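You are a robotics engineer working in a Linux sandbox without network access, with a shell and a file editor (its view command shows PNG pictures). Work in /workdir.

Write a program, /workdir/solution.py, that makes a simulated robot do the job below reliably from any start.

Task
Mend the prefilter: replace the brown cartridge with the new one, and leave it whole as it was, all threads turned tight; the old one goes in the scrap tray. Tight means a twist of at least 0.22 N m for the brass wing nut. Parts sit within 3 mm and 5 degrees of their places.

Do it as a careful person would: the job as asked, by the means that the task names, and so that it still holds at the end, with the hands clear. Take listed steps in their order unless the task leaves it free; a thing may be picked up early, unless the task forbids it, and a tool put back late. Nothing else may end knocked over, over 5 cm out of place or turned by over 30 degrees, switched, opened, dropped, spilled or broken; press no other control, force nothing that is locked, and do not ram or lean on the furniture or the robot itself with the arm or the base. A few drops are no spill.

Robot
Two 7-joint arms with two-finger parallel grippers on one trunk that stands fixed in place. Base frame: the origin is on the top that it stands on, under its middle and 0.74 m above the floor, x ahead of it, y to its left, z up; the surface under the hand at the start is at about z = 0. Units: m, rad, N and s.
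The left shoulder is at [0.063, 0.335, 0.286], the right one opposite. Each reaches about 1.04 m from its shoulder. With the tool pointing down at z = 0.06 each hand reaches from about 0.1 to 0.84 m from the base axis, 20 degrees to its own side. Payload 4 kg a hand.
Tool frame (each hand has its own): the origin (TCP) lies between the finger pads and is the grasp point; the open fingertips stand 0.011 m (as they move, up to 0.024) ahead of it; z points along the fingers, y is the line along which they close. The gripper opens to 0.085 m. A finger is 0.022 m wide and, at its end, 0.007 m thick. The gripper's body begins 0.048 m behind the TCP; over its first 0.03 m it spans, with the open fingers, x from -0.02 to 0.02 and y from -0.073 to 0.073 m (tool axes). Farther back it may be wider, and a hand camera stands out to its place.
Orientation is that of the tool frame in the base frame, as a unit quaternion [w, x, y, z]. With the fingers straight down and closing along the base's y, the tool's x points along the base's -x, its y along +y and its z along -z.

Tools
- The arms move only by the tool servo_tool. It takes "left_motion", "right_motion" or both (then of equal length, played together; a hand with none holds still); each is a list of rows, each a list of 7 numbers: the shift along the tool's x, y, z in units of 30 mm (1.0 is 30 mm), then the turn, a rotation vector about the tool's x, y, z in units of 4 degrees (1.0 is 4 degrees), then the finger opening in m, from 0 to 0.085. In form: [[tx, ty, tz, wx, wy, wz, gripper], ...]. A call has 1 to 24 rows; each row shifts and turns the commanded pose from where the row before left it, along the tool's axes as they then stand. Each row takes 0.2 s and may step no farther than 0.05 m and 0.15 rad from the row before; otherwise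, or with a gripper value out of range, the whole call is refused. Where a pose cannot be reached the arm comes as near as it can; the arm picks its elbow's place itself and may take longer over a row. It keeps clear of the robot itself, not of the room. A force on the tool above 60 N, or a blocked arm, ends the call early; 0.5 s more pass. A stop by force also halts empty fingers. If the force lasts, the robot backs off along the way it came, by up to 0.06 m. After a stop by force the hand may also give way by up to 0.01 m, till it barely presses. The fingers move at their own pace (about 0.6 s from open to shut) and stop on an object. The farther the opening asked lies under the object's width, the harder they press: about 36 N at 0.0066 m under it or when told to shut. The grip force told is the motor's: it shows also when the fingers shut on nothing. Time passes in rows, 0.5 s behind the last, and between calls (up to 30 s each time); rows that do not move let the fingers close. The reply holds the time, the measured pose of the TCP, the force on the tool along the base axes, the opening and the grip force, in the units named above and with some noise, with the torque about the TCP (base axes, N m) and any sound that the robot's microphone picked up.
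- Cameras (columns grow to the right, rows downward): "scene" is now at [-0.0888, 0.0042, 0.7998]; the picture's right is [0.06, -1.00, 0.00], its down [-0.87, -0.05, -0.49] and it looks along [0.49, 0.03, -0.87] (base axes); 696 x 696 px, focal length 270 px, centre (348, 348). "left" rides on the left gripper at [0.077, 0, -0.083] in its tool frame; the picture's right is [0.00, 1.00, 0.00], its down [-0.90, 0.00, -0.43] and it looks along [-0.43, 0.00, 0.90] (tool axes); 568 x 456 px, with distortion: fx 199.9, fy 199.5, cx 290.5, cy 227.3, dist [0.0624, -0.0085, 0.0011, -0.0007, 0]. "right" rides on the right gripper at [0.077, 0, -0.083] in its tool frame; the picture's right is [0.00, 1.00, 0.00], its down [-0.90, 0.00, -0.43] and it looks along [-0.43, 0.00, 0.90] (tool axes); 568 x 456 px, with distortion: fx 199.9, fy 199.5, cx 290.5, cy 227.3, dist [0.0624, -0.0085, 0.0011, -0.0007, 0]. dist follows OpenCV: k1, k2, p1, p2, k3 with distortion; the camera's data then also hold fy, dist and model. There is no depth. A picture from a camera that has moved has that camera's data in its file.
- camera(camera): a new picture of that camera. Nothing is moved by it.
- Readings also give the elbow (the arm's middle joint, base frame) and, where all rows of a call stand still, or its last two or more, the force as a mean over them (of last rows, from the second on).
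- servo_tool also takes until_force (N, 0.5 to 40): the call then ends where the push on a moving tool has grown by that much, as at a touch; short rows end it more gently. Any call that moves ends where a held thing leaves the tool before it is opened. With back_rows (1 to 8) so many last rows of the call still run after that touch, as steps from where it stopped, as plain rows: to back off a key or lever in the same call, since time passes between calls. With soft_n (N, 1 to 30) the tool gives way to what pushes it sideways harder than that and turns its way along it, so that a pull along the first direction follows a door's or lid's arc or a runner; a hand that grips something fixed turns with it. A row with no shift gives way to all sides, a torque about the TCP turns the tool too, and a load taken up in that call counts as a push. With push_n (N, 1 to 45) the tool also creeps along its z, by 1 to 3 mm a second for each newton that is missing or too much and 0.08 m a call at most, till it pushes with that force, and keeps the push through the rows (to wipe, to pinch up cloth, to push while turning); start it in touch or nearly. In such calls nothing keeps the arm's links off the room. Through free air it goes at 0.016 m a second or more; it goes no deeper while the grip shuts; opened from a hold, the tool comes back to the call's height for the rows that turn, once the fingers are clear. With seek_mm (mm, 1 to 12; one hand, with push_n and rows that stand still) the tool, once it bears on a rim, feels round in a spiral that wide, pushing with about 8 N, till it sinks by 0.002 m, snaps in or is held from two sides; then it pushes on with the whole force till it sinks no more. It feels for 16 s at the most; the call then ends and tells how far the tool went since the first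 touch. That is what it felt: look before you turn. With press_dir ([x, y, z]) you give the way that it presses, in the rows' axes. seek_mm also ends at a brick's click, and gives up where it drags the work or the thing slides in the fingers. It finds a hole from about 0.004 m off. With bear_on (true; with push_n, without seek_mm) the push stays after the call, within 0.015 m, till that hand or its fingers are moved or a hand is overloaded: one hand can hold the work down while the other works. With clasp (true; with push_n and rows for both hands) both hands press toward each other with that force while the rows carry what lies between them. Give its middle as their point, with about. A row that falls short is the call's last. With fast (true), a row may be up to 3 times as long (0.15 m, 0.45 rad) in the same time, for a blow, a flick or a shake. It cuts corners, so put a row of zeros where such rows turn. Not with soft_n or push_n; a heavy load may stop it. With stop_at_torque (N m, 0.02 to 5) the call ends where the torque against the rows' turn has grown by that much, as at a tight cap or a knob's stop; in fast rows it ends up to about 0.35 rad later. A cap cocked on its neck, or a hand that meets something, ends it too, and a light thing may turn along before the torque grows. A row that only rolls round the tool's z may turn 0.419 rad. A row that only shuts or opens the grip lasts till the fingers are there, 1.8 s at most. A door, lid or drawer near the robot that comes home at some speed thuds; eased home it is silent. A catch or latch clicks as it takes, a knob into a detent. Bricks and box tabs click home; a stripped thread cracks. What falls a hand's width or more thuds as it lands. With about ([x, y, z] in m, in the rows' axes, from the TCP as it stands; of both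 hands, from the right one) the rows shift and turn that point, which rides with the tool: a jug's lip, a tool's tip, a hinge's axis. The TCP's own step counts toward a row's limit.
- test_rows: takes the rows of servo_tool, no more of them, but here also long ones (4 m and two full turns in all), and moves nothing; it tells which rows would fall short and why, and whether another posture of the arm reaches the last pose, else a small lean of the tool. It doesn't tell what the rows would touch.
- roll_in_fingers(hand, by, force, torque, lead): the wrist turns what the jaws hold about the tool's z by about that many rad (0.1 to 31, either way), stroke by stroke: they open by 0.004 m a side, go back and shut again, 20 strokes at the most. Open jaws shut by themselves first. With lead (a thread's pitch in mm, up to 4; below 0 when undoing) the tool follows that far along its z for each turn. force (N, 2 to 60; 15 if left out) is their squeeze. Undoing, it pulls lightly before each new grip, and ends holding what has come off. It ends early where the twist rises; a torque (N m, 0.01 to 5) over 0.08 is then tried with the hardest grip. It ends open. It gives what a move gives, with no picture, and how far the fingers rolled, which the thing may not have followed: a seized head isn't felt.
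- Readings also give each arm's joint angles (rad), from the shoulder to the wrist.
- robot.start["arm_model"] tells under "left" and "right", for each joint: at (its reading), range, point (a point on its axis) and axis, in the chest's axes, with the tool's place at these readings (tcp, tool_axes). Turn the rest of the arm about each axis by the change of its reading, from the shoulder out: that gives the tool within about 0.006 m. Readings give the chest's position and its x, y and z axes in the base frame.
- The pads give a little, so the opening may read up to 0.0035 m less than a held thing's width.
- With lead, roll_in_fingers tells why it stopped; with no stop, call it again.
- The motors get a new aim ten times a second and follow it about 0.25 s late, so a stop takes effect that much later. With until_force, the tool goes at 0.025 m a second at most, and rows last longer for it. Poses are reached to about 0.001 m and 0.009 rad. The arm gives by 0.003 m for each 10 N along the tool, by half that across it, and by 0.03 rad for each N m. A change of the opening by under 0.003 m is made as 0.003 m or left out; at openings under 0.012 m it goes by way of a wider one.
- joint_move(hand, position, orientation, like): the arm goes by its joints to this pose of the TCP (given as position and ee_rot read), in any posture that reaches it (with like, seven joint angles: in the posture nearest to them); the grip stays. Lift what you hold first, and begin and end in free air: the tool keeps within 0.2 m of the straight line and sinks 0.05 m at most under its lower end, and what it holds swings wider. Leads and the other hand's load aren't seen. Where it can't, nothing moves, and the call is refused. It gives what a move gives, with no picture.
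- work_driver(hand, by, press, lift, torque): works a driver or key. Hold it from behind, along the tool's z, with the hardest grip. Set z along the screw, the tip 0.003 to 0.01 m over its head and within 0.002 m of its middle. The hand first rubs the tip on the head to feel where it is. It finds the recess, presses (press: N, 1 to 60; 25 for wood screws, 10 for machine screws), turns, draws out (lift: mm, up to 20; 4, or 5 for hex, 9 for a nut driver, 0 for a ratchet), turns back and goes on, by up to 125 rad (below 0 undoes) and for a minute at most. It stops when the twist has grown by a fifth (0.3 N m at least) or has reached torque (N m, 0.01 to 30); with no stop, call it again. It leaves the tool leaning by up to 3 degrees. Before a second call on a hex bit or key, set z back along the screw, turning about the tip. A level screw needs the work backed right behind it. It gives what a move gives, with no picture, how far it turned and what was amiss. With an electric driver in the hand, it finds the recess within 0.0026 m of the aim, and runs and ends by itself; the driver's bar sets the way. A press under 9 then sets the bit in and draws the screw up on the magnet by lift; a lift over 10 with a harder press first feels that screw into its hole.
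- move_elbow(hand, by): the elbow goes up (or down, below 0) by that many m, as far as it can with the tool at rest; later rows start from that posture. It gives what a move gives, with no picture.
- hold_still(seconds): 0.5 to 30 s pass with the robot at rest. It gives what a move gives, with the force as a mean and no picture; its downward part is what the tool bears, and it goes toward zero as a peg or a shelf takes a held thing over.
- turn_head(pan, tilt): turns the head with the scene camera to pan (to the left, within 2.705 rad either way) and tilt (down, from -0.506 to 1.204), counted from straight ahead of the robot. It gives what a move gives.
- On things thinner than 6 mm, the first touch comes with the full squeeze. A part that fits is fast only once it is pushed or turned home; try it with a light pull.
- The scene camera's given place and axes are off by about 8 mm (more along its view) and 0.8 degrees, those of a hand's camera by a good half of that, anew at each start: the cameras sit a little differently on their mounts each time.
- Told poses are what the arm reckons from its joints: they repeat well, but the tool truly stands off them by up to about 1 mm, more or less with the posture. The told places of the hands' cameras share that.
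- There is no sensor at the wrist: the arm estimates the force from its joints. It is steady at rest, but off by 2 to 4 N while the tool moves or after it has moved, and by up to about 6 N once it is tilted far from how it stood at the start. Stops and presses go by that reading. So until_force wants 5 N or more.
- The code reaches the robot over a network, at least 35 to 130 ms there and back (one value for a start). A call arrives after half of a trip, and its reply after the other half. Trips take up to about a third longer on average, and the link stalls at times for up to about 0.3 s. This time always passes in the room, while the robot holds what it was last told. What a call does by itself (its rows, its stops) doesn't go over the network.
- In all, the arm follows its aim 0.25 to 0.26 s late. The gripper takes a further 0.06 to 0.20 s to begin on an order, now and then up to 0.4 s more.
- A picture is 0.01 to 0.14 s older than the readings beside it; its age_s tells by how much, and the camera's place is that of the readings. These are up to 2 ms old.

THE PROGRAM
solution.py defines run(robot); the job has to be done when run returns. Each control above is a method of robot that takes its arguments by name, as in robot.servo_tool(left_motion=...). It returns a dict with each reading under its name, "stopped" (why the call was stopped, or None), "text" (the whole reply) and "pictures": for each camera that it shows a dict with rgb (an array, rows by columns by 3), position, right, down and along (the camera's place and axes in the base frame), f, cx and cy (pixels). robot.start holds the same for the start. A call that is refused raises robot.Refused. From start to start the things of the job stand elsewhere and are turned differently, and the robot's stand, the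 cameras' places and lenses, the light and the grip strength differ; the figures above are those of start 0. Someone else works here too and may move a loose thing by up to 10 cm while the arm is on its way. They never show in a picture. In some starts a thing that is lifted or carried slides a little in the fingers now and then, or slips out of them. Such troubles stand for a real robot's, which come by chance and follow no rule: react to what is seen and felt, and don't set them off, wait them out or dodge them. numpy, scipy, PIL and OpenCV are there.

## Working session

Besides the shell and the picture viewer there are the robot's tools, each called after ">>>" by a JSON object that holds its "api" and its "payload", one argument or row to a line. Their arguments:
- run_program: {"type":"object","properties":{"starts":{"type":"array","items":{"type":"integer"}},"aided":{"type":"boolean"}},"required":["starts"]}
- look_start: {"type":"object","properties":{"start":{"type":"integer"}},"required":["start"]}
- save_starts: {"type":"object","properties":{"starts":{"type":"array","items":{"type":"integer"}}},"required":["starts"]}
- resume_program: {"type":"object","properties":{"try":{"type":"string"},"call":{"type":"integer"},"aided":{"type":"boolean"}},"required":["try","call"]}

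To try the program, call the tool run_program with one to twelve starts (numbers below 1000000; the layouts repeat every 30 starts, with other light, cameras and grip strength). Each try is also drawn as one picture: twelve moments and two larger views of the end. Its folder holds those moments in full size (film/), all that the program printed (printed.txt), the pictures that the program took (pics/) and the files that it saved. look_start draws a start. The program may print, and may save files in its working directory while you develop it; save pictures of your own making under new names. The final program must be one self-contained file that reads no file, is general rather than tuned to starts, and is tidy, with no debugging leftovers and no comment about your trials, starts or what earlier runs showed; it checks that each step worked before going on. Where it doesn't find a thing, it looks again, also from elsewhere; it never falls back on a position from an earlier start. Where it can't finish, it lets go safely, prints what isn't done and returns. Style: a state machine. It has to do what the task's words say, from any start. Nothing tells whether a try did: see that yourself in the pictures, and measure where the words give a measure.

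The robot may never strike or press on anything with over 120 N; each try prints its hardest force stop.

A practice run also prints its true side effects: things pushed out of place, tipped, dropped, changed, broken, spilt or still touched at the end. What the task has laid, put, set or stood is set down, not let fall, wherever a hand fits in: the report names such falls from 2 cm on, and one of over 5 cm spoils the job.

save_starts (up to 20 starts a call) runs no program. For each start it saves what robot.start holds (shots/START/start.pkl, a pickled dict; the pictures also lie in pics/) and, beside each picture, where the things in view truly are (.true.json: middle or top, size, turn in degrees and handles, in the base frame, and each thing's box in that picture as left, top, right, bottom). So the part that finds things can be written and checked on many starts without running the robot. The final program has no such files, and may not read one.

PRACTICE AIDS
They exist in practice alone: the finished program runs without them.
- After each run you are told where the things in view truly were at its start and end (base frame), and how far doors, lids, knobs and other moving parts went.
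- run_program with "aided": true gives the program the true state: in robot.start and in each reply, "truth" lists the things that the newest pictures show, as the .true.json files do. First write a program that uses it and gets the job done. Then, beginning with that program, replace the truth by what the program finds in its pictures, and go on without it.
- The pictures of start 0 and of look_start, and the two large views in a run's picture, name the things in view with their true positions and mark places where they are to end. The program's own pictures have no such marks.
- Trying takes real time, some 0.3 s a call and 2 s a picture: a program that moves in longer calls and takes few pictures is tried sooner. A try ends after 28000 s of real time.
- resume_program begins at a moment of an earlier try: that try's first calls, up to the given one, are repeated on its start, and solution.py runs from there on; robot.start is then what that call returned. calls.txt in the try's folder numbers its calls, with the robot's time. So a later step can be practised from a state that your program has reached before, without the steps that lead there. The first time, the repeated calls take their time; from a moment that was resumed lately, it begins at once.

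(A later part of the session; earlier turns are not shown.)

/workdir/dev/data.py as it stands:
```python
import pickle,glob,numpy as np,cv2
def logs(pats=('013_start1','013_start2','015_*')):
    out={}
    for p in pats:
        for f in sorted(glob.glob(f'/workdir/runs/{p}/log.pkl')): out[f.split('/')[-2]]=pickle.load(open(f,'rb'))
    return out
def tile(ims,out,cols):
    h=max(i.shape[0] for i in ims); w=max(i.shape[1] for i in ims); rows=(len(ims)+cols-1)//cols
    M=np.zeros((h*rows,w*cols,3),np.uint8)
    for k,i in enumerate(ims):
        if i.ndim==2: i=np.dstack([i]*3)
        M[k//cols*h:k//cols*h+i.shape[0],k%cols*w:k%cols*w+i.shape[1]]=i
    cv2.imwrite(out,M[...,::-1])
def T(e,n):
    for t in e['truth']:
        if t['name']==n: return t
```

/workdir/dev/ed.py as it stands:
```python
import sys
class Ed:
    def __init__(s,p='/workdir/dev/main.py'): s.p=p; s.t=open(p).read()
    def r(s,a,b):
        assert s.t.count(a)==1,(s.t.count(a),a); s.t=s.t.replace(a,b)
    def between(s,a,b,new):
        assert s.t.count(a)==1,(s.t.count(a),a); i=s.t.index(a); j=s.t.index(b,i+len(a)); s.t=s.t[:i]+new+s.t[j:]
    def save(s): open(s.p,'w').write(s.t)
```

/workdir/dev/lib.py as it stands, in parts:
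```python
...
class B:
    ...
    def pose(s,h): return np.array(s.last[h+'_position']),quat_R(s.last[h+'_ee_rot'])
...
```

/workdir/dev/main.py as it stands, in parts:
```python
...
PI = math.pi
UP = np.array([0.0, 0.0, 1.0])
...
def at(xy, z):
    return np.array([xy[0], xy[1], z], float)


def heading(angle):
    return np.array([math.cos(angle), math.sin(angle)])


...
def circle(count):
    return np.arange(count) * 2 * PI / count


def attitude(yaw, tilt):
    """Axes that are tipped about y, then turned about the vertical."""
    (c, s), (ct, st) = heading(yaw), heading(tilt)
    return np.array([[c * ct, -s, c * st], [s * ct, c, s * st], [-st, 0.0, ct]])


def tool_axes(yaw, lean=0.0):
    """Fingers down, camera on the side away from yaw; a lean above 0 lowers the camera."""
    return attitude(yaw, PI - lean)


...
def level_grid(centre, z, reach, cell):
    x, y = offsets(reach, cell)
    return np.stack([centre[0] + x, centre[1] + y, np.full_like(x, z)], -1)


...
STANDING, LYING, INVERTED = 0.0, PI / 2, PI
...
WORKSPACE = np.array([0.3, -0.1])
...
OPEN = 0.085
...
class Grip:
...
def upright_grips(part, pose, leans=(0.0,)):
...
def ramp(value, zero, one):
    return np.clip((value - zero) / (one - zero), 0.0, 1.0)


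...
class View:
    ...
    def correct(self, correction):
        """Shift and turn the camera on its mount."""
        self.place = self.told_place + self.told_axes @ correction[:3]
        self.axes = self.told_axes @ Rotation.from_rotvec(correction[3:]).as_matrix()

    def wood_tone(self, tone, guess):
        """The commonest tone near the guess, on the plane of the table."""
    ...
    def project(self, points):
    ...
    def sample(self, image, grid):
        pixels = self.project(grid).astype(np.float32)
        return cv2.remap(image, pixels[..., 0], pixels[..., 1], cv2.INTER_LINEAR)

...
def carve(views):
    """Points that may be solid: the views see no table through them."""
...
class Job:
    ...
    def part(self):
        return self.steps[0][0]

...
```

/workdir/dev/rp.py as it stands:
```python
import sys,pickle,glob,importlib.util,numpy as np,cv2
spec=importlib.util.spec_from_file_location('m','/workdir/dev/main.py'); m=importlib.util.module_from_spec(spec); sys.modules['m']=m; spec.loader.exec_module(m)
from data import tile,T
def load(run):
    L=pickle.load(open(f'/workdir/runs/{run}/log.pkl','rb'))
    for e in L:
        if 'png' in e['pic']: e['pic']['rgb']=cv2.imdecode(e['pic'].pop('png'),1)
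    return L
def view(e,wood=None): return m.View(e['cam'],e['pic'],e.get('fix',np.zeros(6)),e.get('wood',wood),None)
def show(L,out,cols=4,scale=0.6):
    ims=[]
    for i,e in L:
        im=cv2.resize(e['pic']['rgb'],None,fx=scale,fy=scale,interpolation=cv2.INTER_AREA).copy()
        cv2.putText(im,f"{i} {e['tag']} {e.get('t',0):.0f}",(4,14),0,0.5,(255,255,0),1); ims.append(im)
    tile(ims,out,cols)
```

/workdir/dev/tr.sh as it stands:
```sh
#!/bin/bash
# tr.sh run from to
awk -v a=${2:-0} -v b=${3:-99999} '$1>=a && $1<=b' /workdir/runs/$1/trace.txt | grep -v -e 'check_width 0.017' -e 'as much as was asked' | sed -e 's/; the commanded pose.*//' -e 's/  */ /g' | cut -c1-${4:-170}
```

```bash
cd /workdir/runs; for r in 025_start25 025_start26 025_start27 025_start28 025_start29 025_start2 025_start3 025_start4; do echo $r $(stat -c %y $r/solution.py | cut -c12-19) $(stat -c %y $r/trace.txt | cut -c12-19) $(stat -c %y $r/calls.txt | cut -c12-19) $(wc -l < $r/calls.txt) $(tail -1 $r/trace.txt | cut -c1-40); done; ls 025_start3; free -m; cd ..; dev/tr.sh 025_start26 403 700 | grep -v search | head -30; dev/tr.sh 025_start27 468 700 | grep -v search | head -30
```

```text
025_start25 03:49:31 04:11:31 00:00:00 502 1393.7 end
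025_start26 03:49:32 04:14:38 00:00:00 672 1397.8 end
025_start27 03:49:30 05:17:25 00:00:00 2113 6260.1 end
025_start28 03:49:15 04:01:08 00:00:00 265 631.2 end
025_start29 03:49:31 04:02:49 00:00:00 290 693.0 end
025_start2 03:49:16 04:17:04 00:00:00 924 1631.3 end
025_start3 03:49:15 03:56:22 00:00:00 174 415.9 park wing nut
025_start4 03:49:16 04:12:04 00:00:00 759 1316.5 end
calls.txt
film
film.png
pics
printed.txt
solution.py
trace.txt
               total        used        free      shared  buff/cache   available
Mem:            3984         319        3715          13         146        3664
Swap:              0           0           0
 403.4 set_down [0.4855 0.0248] yaw 120 tilt 0 seen None | true [0.436, -0.373, 0.009] yaw -27.0 tilt 90
 403.4 find wing nut
 442.7 examine at [0.485 0.025] -> [0.4876 0.0228] yaw 102 tilt 0 | true [0.487, 0.023, 0.012] yaw -168.0 tilt 0
 442.7 take_off dome
 442.7 choose_grip right [ 0.36 -0.1 0.196] z [ 0. 0. -1.] w 0.035 result 0.0 merit 0.040
 458.3 check_width 0.036 z 0.1959 Tz -0.03
 461.5 park dome
 475.9 release at [ 0.3603 -0.3503 0.1529]
 478.2 set_down [ 0.3605 -0.3502] yaw 330 tilt 0 seen [ 0.3597 -0.3494] yaw 330 tilt 0 | true [0.36, -0.35, 0.074] yaw -116.0 tilt 0
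 478.2 take_off brown cartridge
 478.2 choose_grip left [ 0.36 -0.1 0.164] z [-0. 0. -1.] w 0.052 result 0.0 merit 0.040
 501.2 check_width 0.0523 z 0.1643 Tz 0.05
 504.4 scrap brown cartridge
 518.9 release at [0.3447 0.1945 0.1151]
 521.1 set_down [0.345 0.195] yaw 30 tilt 0 seen [0.3495 0.1895] yaw 30 tilt 0 | true [0.345, 0.194, 0.059] yaw -60.0 tilt 0
 521.1 pick new cartridge
 521.1 choose_grip right [ 0.212 -0.236 0.111] z [-0.08 -0.29 -0.96] w 0.052 result 0.0 merit 0.040
 543.6 check_width 0.0528 z 0.1111 Tz -0.01
 545.6 park new cartridge
 563.2 release at [0.2105 0.0249 0.111 ]
 565.4 set_down [0.2105 0.0248] yaw 30 tilt 0 seen None | true [0.212, -0.235, 0.055] yaw -46.0 tilt 0
 565.4 find new cartridge
 573.2 examine at [0.21 0.025] -> [0.2105 0.0268] yaw 0 tilt 0 | true [0.21, 0.027, 0.055] yaw -12.0 tilt 0
 573.2 pick new cartridge
 573.2 choose_grip right [0.21 0.027 0.111] z [-0. -0. -1.] w 0.052 result 0.0 merit 0.040
 584.9 centre_over [0.21 0.0273] yaw 0 tilt 0 | true [0.21, 0.027, 0.055] yaw -12.0 tilt 0
 590.2 check_width 0.0516 z 0.1110 Tz 0.05
 592.2 mount new cartridge
 609.4 release at [ 0.3602 -0.1001 0.1639]
 609.4 pick dome
 468.9 examine at [ 0.16 -0.049] -> [ 0.1585 -0.0487] yaw 92 tilt 90 | true [0.159, -0.05, 0.025] yaw -180.0 tilt 90
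 468.9 pick brown cartridge
 468.9 choose_grip left [ 0.159 -0.049 0.031] z [-0. 0. -1.] w 0.052 result 1.6 merit 0.016
 501.7 check_width 0.0533 z 0.0321 Tz 0.09
 503.8 park brown cartridge
 531.5 release at [ 0.1342 -0.0488 0.0317]
 533.9 set_down [ 0.1345 -0.0487] yaw 30 tilt 90 seen None | true [0.159, -0.05, 0.025] yaw -180.0 tilt 90
 533.9 find brown cartridge
 569.7 examine at [ 0.135 -0.049] -> [ 0.1365 -0.0457] yaw 26 tilt 90 | true [0.137, -0.047, 0.025] yaw -61.0 tilt 90
 569.7 pick brown cartridge
 569.7 choose_grip left [ 0.137 -0.046 0.031] z [-0. -0. -1.] w 0.052 result 1.6 merit 0.032
 605.0 check_width 0.0536 z 0.0318 Tz 0.14
 607.0 park brown cartridge
 627.9 release at [ 0.1344 -0.0484 0.0318]
 630.3 set_down [ 0.1345 -0.0487] yaw 30 tilt 90 seen None | true [0.137, -0.047, 0.025] yaw -61.0 tilt 90
 630.3 find brown cartridge
 665.0 examine at [ 0.135 -0.049] -> [ 0.1335 -0.0467] yaw 34 tilt 90 | true [0.134, -0.048, 0.025] yaw -58.0 tilt 90
 665.0 pick brown cartridge
 665.0 choose_grip left [ 0.134 -0.047 0.031] z [-0. -0. -1.] w 0.052 result 1.6 merit 0.022
```

```bash
cd /workdir/dev; python - <<'E'
from rp import *
L=load('025_start4')
S=[(i,e) for i,e in enumerate(L) if 349<e['t']<380]
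for i,e in S: print(i,e['cam'],e['t'],np.round(e['pic']['position'],3),e['caller'])
show(S,'m1.png',3,0.8)
E
```

```text
23 right 349.2 [ 0.211 -0.2    0.404] ['run', 'g', 'take_stock', 'peer']
24 scene 355.6 [-0.092 -0.007  0.796] ['g', 'find', 'guesses', 'overview']
25 left 355.6 [0.356 0.269 0.533] ['g', 'find', 'guesses', 'overview']
26 right 355.6 [ 0.377 -0.47   0.534] ['g', 'find', 'guesses', 'overview']
27 right 359.8 [ 0.23  -0.126  0.404] ['g', 'find', 'guesses', 'peer']
28 right 363.9 [-0.048 -0.14   0.404] ['find', 'g', 'examine', 'peer']
29 right 367.8 [-0.102 -0.195  0.404] ['find', 'g', 'examine', 'peer']
30 right 369.7 [-0.119 -0.254  0.404] ['find', 'g', 'examine', 'peer']
```

View /workdir/dev/m1.png

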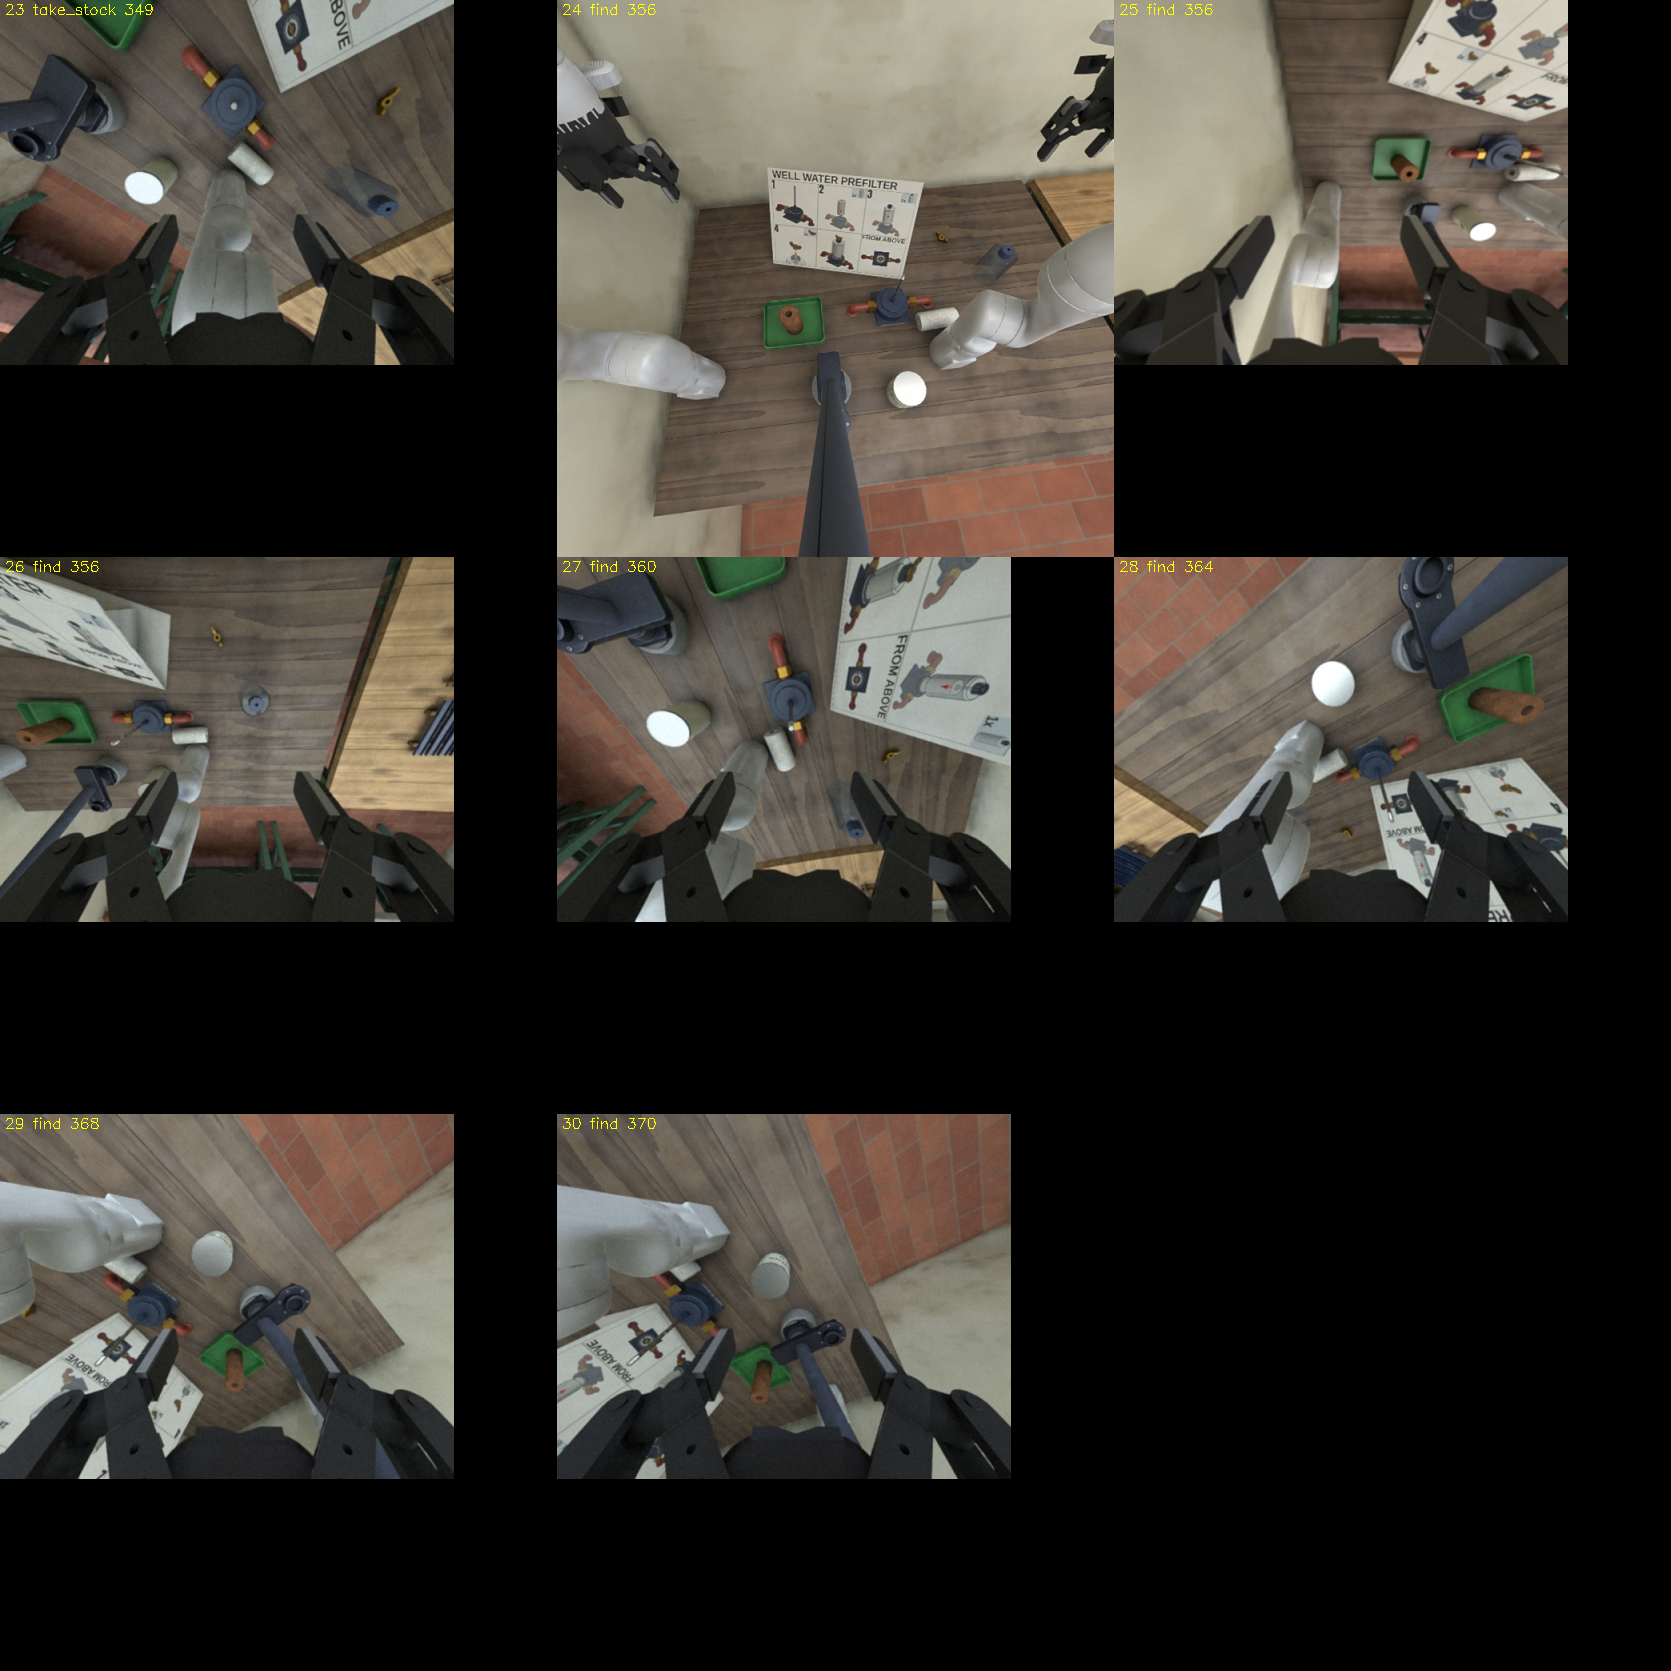

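```bash
cd /workdir; dev/tr.sh 025_start25 369 800 190| grep -v -e search -e cpu | head -48; python - <<'E'
import json,glob
d=json.load(open(glob.glob('/workdir/shots/0/pics/*scene*.true.json')[0]))
for t in d: print({k:v for k,v in t.items() if k!='box'})
E
dev/tr.sh 025_start26 609 760 | grep -v search | head -14
```

```text
 369.7 find brown cartridge
 433.2 examine at [0.04 0.08] -> [0.075 0.114] yaw 64 tilt 90 | true [0.074, 0.113, 0.025] yaw 153.0 tilt 90
 433.2 pick brown cartridge
 433.2 choose_grip right [0.075 0.114 0.031] z [-0. -0. -1.] w 0.052 result 1.6 merit -0.011
 458.6 TROUBLE Trouble('the fingers did not get down beside the brown cartridge') [0.074 0.115 0.04 ] [0.28 0.27 0.45]
 458.6 back_off brown cartridge
 464.7 find brown cartridge
 485.4 examine at [0.075 0.114] -> [0.075 0.114] yaw 64 tilt 90 | true [0.074, 0.113, 0.025] yaw 153.0 tilt 90
 485.4 pick brown cartridge
 485.4 choose_grip right [0.075 0.114 0.031] z [ 0. 0. -1.] w 0.052 result 1.6 merit -0.014
 511.1 TROUBLE Trouble('the fingers did not get down beside the brown cartridge') [0.074 0.115 0.04 ] [0.28 0.27 0.45]
 511.1 back_off brown cartridge
 516.6 find brown cartridge
 539.0 examine at [0.075 0.114] -> [0.075 0.114] yaw 64 tilt 90 | true [0.074, 0.113, 0.025] yaw 153.0 tilt 90
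 539.0 pick brown cartridge
 539.0 choose_grip right [0.075 0.114 0.031] z [-0. -0. -1.] w 0.052 result 1.6 merit -0.031
 565.3 TROUBLE Trouble('the fingers did not get down beside the brown cartridge') [0.074 0.114 0.041] [0.28 0.27 0.45]
 565.3 back_off brown cartridge
 571.3 find brown cartridge
 591.9 examine at [0.075 0.114] -> [0.076 0.113] yaw 64 tilt 90 | true [0.075, 0.112, 0.025] yaw 152.0 tilt 90
 591.9 pick brown cartridge
 591.9 choose_grip right [0.076 0.113 0.031] z [ 0. 0. -1.] w 0.052 result 1.6 merit -0.035
 617.4 TROUBLE Trouble('the fingers did not get down beside the brown cartridge') [0.075 0.113 0.046] [0.28 0.27 0.45]
 617.4 back_off brown cartridge
 623.7 find brown cartridge
 646.1 examine at [0.076 0.113] -> [0.076 0.113] yaw 64 tilt 90 | true [0.075, 0.112, 0.025] yaw 152.0 tilt 90
 646.1 pick brown cartridge
 646.1 choose_grip right [0.076 0.113 0.031] z [-0. -0. -1.] w 0.052 result 1.6 merit -0.054
 672.2 TROUBLE Trouble('the fingers did not get down beside the brown cartridge') [0.076 0.114 0.046] [0.28 0.27 0.45]
 672.2 back_off brown cartridge
 678.2 find brown cartridge
 698.8 examine at [0.076 0.113] -> [0.076 0.113] yaw 60 tilt 90 | true [0.075, 0.112, 0.025] yaw 152.0 tilt 90
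 698.8 pick brown cartridge
 698.8 choose_grip right [0.076 0.113 0.031] z [ 0. 0. -1.] w 0.052 result 1.6 merit -0.054
 724.0 TROUBLE Trouble('the fingers did not get down beside the brown cartridge') [0.076 0.113 0.046] [0.28 0.27 0.45]
 724.0 back_off brown cartridge
 730.8 find brown cartridge
 756.2 examine at [0.076 0.113] -> [0.075 0.113] yaw 60 tilt 90 | true [0.075, 0.112, 0.025] yaw 152.0 tilt 90
 756.2 pick brown cartridge
 756.2 choose_grip right [0.075 0.113 0.031] z [-0. -0. -1.] w 0.052 result 1.6 merit -0.076
 784.8 TROUBLE Trouble('the fingers did not get down beside the brown cartridge') [0.074 0.114 0.041] [0.28 0.27 0.45]
 784.8 back_off brown cartridge
 790.8 find brown cartridge
 609.4 release at [ 0.3602 -0.1001 0.1639]
 609.4 pick dome
 609.4 choose_grip right [ 0.36 -0.349 0.151] z [-0. -0. -1.] w 0.035 result 0.0 merit 0.040
 621.6 centre_over [ 0.3607 -0.3497] yaw 330 tilt 0 | true [0.36, -0.35, 0.074] yaw -116.0 tilt 0
 626.6 check_width 0.036 z 0.1502 Tz 0.01
 628.8 mount dome
 631.4 NOTE stopped in row 4 (right hand): the held thing left the tool
 631.4 TROUBLE Slipped('the part slipped out of the fingers') [ 0.36 -0.35 0.268] [0.28 0.27 0.45]
 631.4 take_stock dome
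 638.6 find dome
 656.3 examine at [ 0.34 -0.212] -> None | true [0.283, -0.407, 0.039] yaw -54.0 tilt 90
 673.0 examine at [ 0.284 -0.384] -> [ 0.281 -0.41 ] yaw 214 tilt 90 | true [0.283, -0.407, 0.039] yaw -54.0 tilt 90
 673.0 cpu 8.4
 673.0 pick domeTraceback (most recent call last):
  File "<stdin>", line 3, in <module>
AttributeError: 'str' object has no attribute 'items'
```

```bash
cd /workdir/dev; python - <<'E'
from rp import *
L=load('025_start25')
S=[(i,e) for i,e in enumerate(L) if 369<e['t']<470 and 'examine' in e['caller']][-2:]
L2=load('025_start26')
S+=[(i,e) for i,e in enumerate(L2) if 609<e['t']<720 and 'examine' in e['caller']][:4][-2:]
show(S,'m1.png',2,1.0)
E
```

```text
(no output)
```

View /workdir/dev/m1.png

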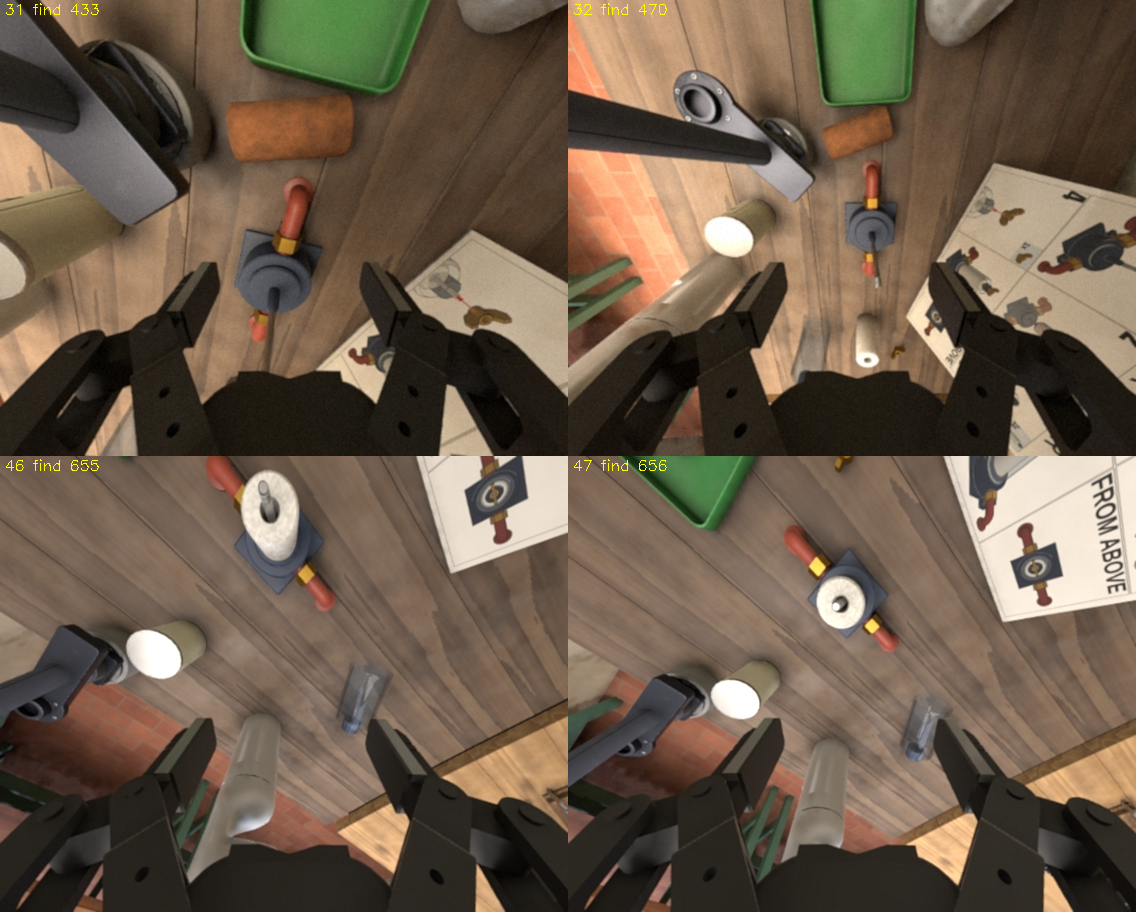

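```bash
cd /workdir; python - <<'E'
import json,glob
d=json.load(open(glob.glob('/workdir/shots/0/pics/*scene*.true.json')[0]))
for t in d['things']: print({k:v for k,v in t.items() if k!='box'})
E
cd dev; python - <<'E'
from rp import *
L=load('025_start26')
S=[(i,e) for i,e in enumerate(L) if 660<e['t']<674 and 'examine' in e['caller']]
i,e=S[-1]
v=view(e); print(e['pic']['position'])
g=m.level_grid(np.array([0.283,-0.407]),0.0385,0.1,0.00025)
im=cv2.remap(e['pic']['rgb'],*np.moveaxis(v.project(g).astype(np.float32),-1,0),cv2.INTER_CUBIC)
im=cv2.warpAffine(im,cv2.getRotationMatrix2D((400,400),-36,1),(801,801))
im=np.clip((im.astype(float)-40)*1.8,0,255).astype(np.uint8)
for k in range(0,801,40): im[k,:12]=255; im[:12,k]=255
cv2.imwrite('m1.png',im[...,::-1])
print(list(L[-1].keys()))
E
```

```text
{'name': 'cartridge', 'centre': [0.259, -0.21, 0.055], 'size': [0.053, 0.05, 0.11], 'yaw': 42.0, 'tilt': 0, 'foot_top_z': [0.0, 0.11]}
{'name': 'clear filter dome', 'centre': [0.36, -0.1, 0.119], 'size': [0.077, 0.077, 0.147], 'yaw': -90.0, 'tilt': 0, 'foot_top_z': [0.045, 0.192]}
{'name': 'brass wing nut', 'centre': [0.36, -0.1, 0.204], 'size': [0.052, 0.019, 0.023], 'yaw': -90.0, 'tilt': 0, 'foot_top_z': [0.192, 0.215]}
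{'name': 'brown cartridge', 'centre': [0.36, -0.1, 0.108], 'size': [0.053, 0.05, 0.11], 'yaw': -90.0, 'tilt': 0, 'foot_top_z': [0.053, 0.163]}
{'name': 'scrap', 'top': [0.34, 0.19, 0.004], 'size': [0.164, 0.134], 'yaw': -90.0}
{'name': 'scrap tray', 'centre': [0.34, 0.19, 0.015], 'size': [0.17, 0.14, 0.03], 'yaw': -90.0, 'tilt': 0, 'foot_top_z': [0.0, 0.03]}
{'name': 'food tin', 'centre': [0.12, -0.08, 0.053], 'size': [0.074, 0.07, 0.106], 'yaw': -97.0, 'tilt': 0, 'foot_top_z': [0.0, 0.106]}
{'name': 'leaflet', 'centre': [0.712, 0.025, 0.133], 'size': [0.42, 0.193, 0.265], 'yaw': -89.0, 'tilt': 0, 'foot_top_z': [0.0, 0.265]}
[ 0.28   -0.4079  0.2435]
['tag', 'cam', 'pic', 'truth', 't', 'part', 'fix', 'wood', 'caller']
```

View /workdir/dev/m1.png

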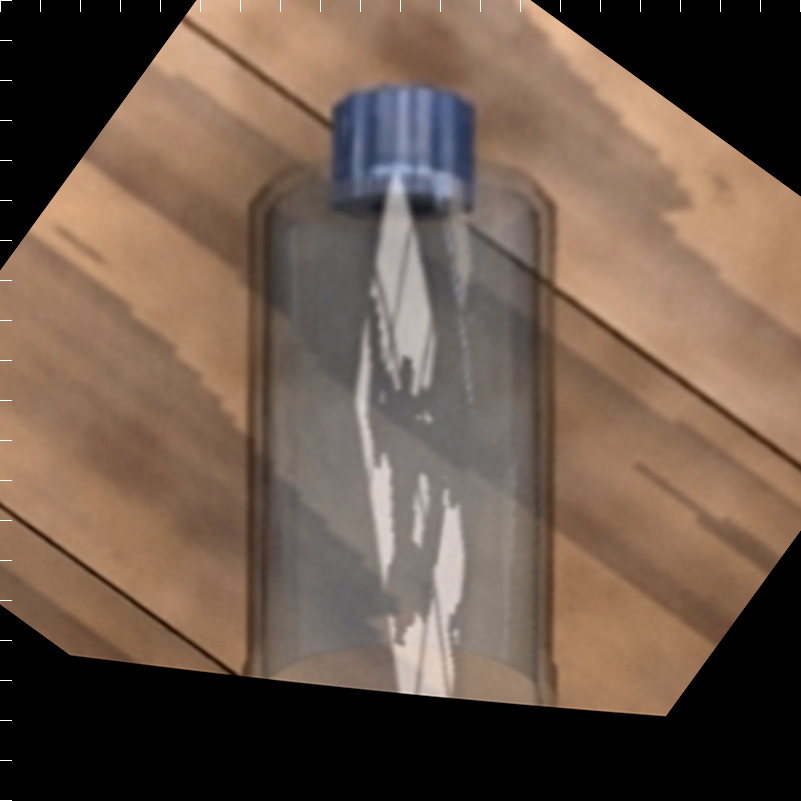

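```bash
cd /workdir/dev; cp main.py main_v2.py; cat > x.py <<'E'
from ed import Ed
e=Ed()
# ---- parts
e.r('''    lifting: tuple     # grips from above when it lies: (along, z, turn, width)
''','''    lifting: tuple     # grips from above when it lies: (along, z, turn, width, leans)
''')
e.r('''                lifting=((0.0, 0.031, 0.0, 0.052),),
''','''                lifting=tuple((along, 0.033, 0.0, 0.052, (0.0, -0.4, 0.4)) for along in (0.0, 0.03)),
''')
e.r('''            lifting=((0.066, 0.048, 0.0, 0.035),),
''','''            lifting=((0.066, 0.048, 0.0, 0.035, (0.0,)), (0.0, 0.048, 0.0, 0.075, (0.0, -0.4, 0.4)),
                     (-0.04, 0.048, 0.0, 0.075, (0.0, -0.4, 0.4))),
''')
e.r('''           lifting=((0.004, 0.022, 0.0, 0.052), (-0.004, 0.026, PI / 2, 0.018)),
''','''           lifting=((0.004, 0.023, 0.0, 0.052, (0.0, -0.4, 0.4)),
                    (-0.004, 0.026, PI / 2, 0.018, (0.0, -0.4, 0.4))),
''')
e.r('''TRAY_INSIDE = np.array([0.067, 0.082])
''','''TRAY_RIM = 0.03
TRAY_INSIDE = np.array([0.067, 0.082])
''')
e.r('''WORKSPACE = np.array([0.3, -0.1])
''','''WORKSPACE = np.array([0.3, -0.1])
MAST = np.array([-0.02, 0.0])
''')
e.r('''CAMERA_OFFSET = 0.077
''','''CAMERA_OFFSET = 0.077
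ARM_RADIUS = 0.055
''')
e.r('''    def middle(self, part):
''','''    def local(self, points):
        """Level places in the pose's own axes."""
        return (points[..., :2] - self.xy) @ attitude(self.yaw, 0.0)[:2, :2]

    def placed(self, points):
        return self.xy + points @ attitude(self.yaw, 0.0)[:2, :2].T

    def middle(self, part):
''')
e.between('''    cost: float = 0.0

    @property
    def opening(self):''','''    @property
    def straight''','''    cost: float = 0.0
    spare: float = 0.03

    @property
    def opening(self):
        return min(OPEN, self.width + self.spare)

''')
e.between('''    return [Grip(place, tool_axes(yaw, lean), part.width, pose.tilt, 0.025''','''def righting_grips''','''    return [Grip(place, tool_axes(yaw, lean), part.width, pose.tilt, 0.01 * abs(lean))
            for lean in leans for yaw in yaws]


def lifting_grips(part, pose):
    """Grips that move a fallen part as it lies. The middle is the best place for them."""
    if pose.tilt == INVERTED:
        return upright_grips(part, pose, (0.0, -0.4, 0.4))
    return [Grip(at(pose.xy + along * heading(pose.yaw), pose.floor + z + 0.006 * abs(lean)),
                 tool_axes(pose.yaw + turn + flip, lean), width, LYING, 0.01 * abs(lean) + 0.1 * abs(along))
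            for along, z, turn, width, leans in part.lifting for lean in leans for flip in (0.0, PI)]


''')
e.r('''width, pose.tilt - PI / 2)
''','''width, pose.tilt - PI / 2, 0.01)
''')
# ---- pictures
e.between('''class View:''','''    def correct(self''','''def colour_map(colour, light, warm, yellow):
    """How much each pixel looks like a colour, from its tone against the wood of the table."""
    cool, gold = -(warm + yellow), yellow - warm
    return {
        "light": lambda: light,
        "gold": lambda: gold,
        "wood": lambda: ramp(np.hypot(warm, yellow), 0.12, 0.08) * ramp(light, 0.65, 0.5),
        "red": lambda: ramp(warm - abs(yellow), 0.12, 0.27),
        "green": lambda: ramp(-warm, 0.3, 0.45),
        "blue": lambda: ramp(cool, 0.26, 0.38) * ramp(yellow, -0.1, -0.17),
        "glass": lambda: ramp(cool, 0.05, 0.18) * ramp(light, 0.7, 0.5),
        "white": lambda: (ramp(light + 2 * np.minimum(cool, 0.2), 0.45, 0.8) * ramp(cool, 0.02, 0.1)
                          * ramp(cool, 0.48, 0.38) * ramp(gold, 0.3, 0.2)),
        "brass": lambda: ramp(gold, 0.1, 0.3) * ramp(warm, -0.3, -0.2),
        "brown": lambda: ramp(np.minimum(warm, yellow), 0.06, 0.15) * ramp(gold, 0.25, 0.12),
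    }[colour]()


class View:
    """A picture with its camera, and with the pixels that the robot itself leaves clear."""

    def __init__(self, picture, correction, wood, leaflet):
        self.leaflet = leaflet
        self.told_place = np.array(picture["position"], float)
        self.told_axes = np.array([picture[key] for key in ("right", "down", "along")], float).T
        self.focal = np.array([picture["f"], picture.get("fy", picture["f"])])
        self.centre = np.array([picture["cx"], picture["cy"]])
        self.lens = np.array(picture.get("dist", np.zeros(5)), float)
        self.correct(correction)

        level = np.log(cv2.GaussianBlur(np.asarray(picture["rgb"], np.float32), (0, 0), 0.7) + 4)
        red, green, blue = np.moveaxis(level, -1, 0)
        tone = np.dstack([green, red - green, green - blue])
        self.clear = np.ones_like(green)
        self.wood = self.wood_tone(tone, wood)
        self.tone = np.ascontiguousarray(np.moveaxis(tone - self.wood, -1, 0))

    def map(self, colour):
        return colour_map(colour, *self.tone)

    def hide_fingers(self, gap):
        """The fingers fill the lower part of a hand's picture, but for the gap between them."""
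        rows, columns = np.indices(self.clear.shape)
        down, right = (rows - self.centre[1]) / self.focal[1], (columns - self.centre[0]) / self.focal[0]
        self.clear[(down > 0.12) & ((abs(right) >= 3.8 * gap) | (down > 0.68))] = 0

    def hide_spheres(self, centres, radius):
        for centre in centres:
            sight = centre - self.place
            if sight @ self.axes[:, 2] > 2 * radius:
                across = np.linalg.svd(sight[None])[2][1:]
                rim = centre + radius * np.array([heading(angle) for angle in circle(12)]) @ across
                cv2.fillConvexPoly(self.clear, np.round(self.project(rim)).astype(np.int32), 0)

''')
e.r('''        samples = self.sample(tone, table)[self.sample(self.clear, table) > 0.99]
''','''        samples = self.sample(tone, table)[self.sample(self.clear, table) > 0.99]
''')
e.r('''view.sample(view.maps[colour], grid) * sees''','''view.sample(view.map(colour), grid) * sees''')
e.r('''view.sample(view.maps[shade], grid)''','''view.sample(view.map(shade), grid)''')
e.r('''view.sample(view.maps[part.colour], grid)''','''view.sample(view.map(part.colour), grid)''')
e.between('''def carve(views):''','''# ---------------------------------------------------------------- the arms''','''def carve(views):
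    """Points that may be solid: the views see neither table nor tray through them."""
    ground = level_grid(WORKSPACE, 0.0, 0.7, 0.01)
    levels = np.arange(0.0, 0.4, 0.02)
    seen, through = np.zeros((2, len(levels), *ground.shape[:2]))
    for view in views:
        flat = cv2.erode((view.map("wood") + view.map("green")) * view.clear, np.ones((3, 3)))
        seen += [view.sample(view.clear, ground + z * UP) for z in levels]
        through += [view.sample(flat, ground + z * UP) for z in levels]
    solid, top = np.ones(ground.shape[:2], bool), np.full(ground.shape[:2], -1.0)
    for z, opaque in zip(levels, through < np.clip(0.25 * seen, 0.6, 1.5)):
        solid = (solid | (z < 0.09)) & opaque  # shaded feet take on the table's colour: low levels need no footing
        top[solid] = z
    return np.concatenate([ground[top >= z] + z * UP for z in levels])


''')
e.save()
E
python x.py; grep -n "wood_tone" -A14 main.py | sed -n 1,5p
```

```text
370:        self.wood = self.wood_tone(tone, wood)
371-        self.tone = np.ascontiguousarray(np.moveaxis(tone - self.wood, -1, 0))
372-
373-    def map(self, colour):
374-        return colour_map(colour, *self.tone)
```

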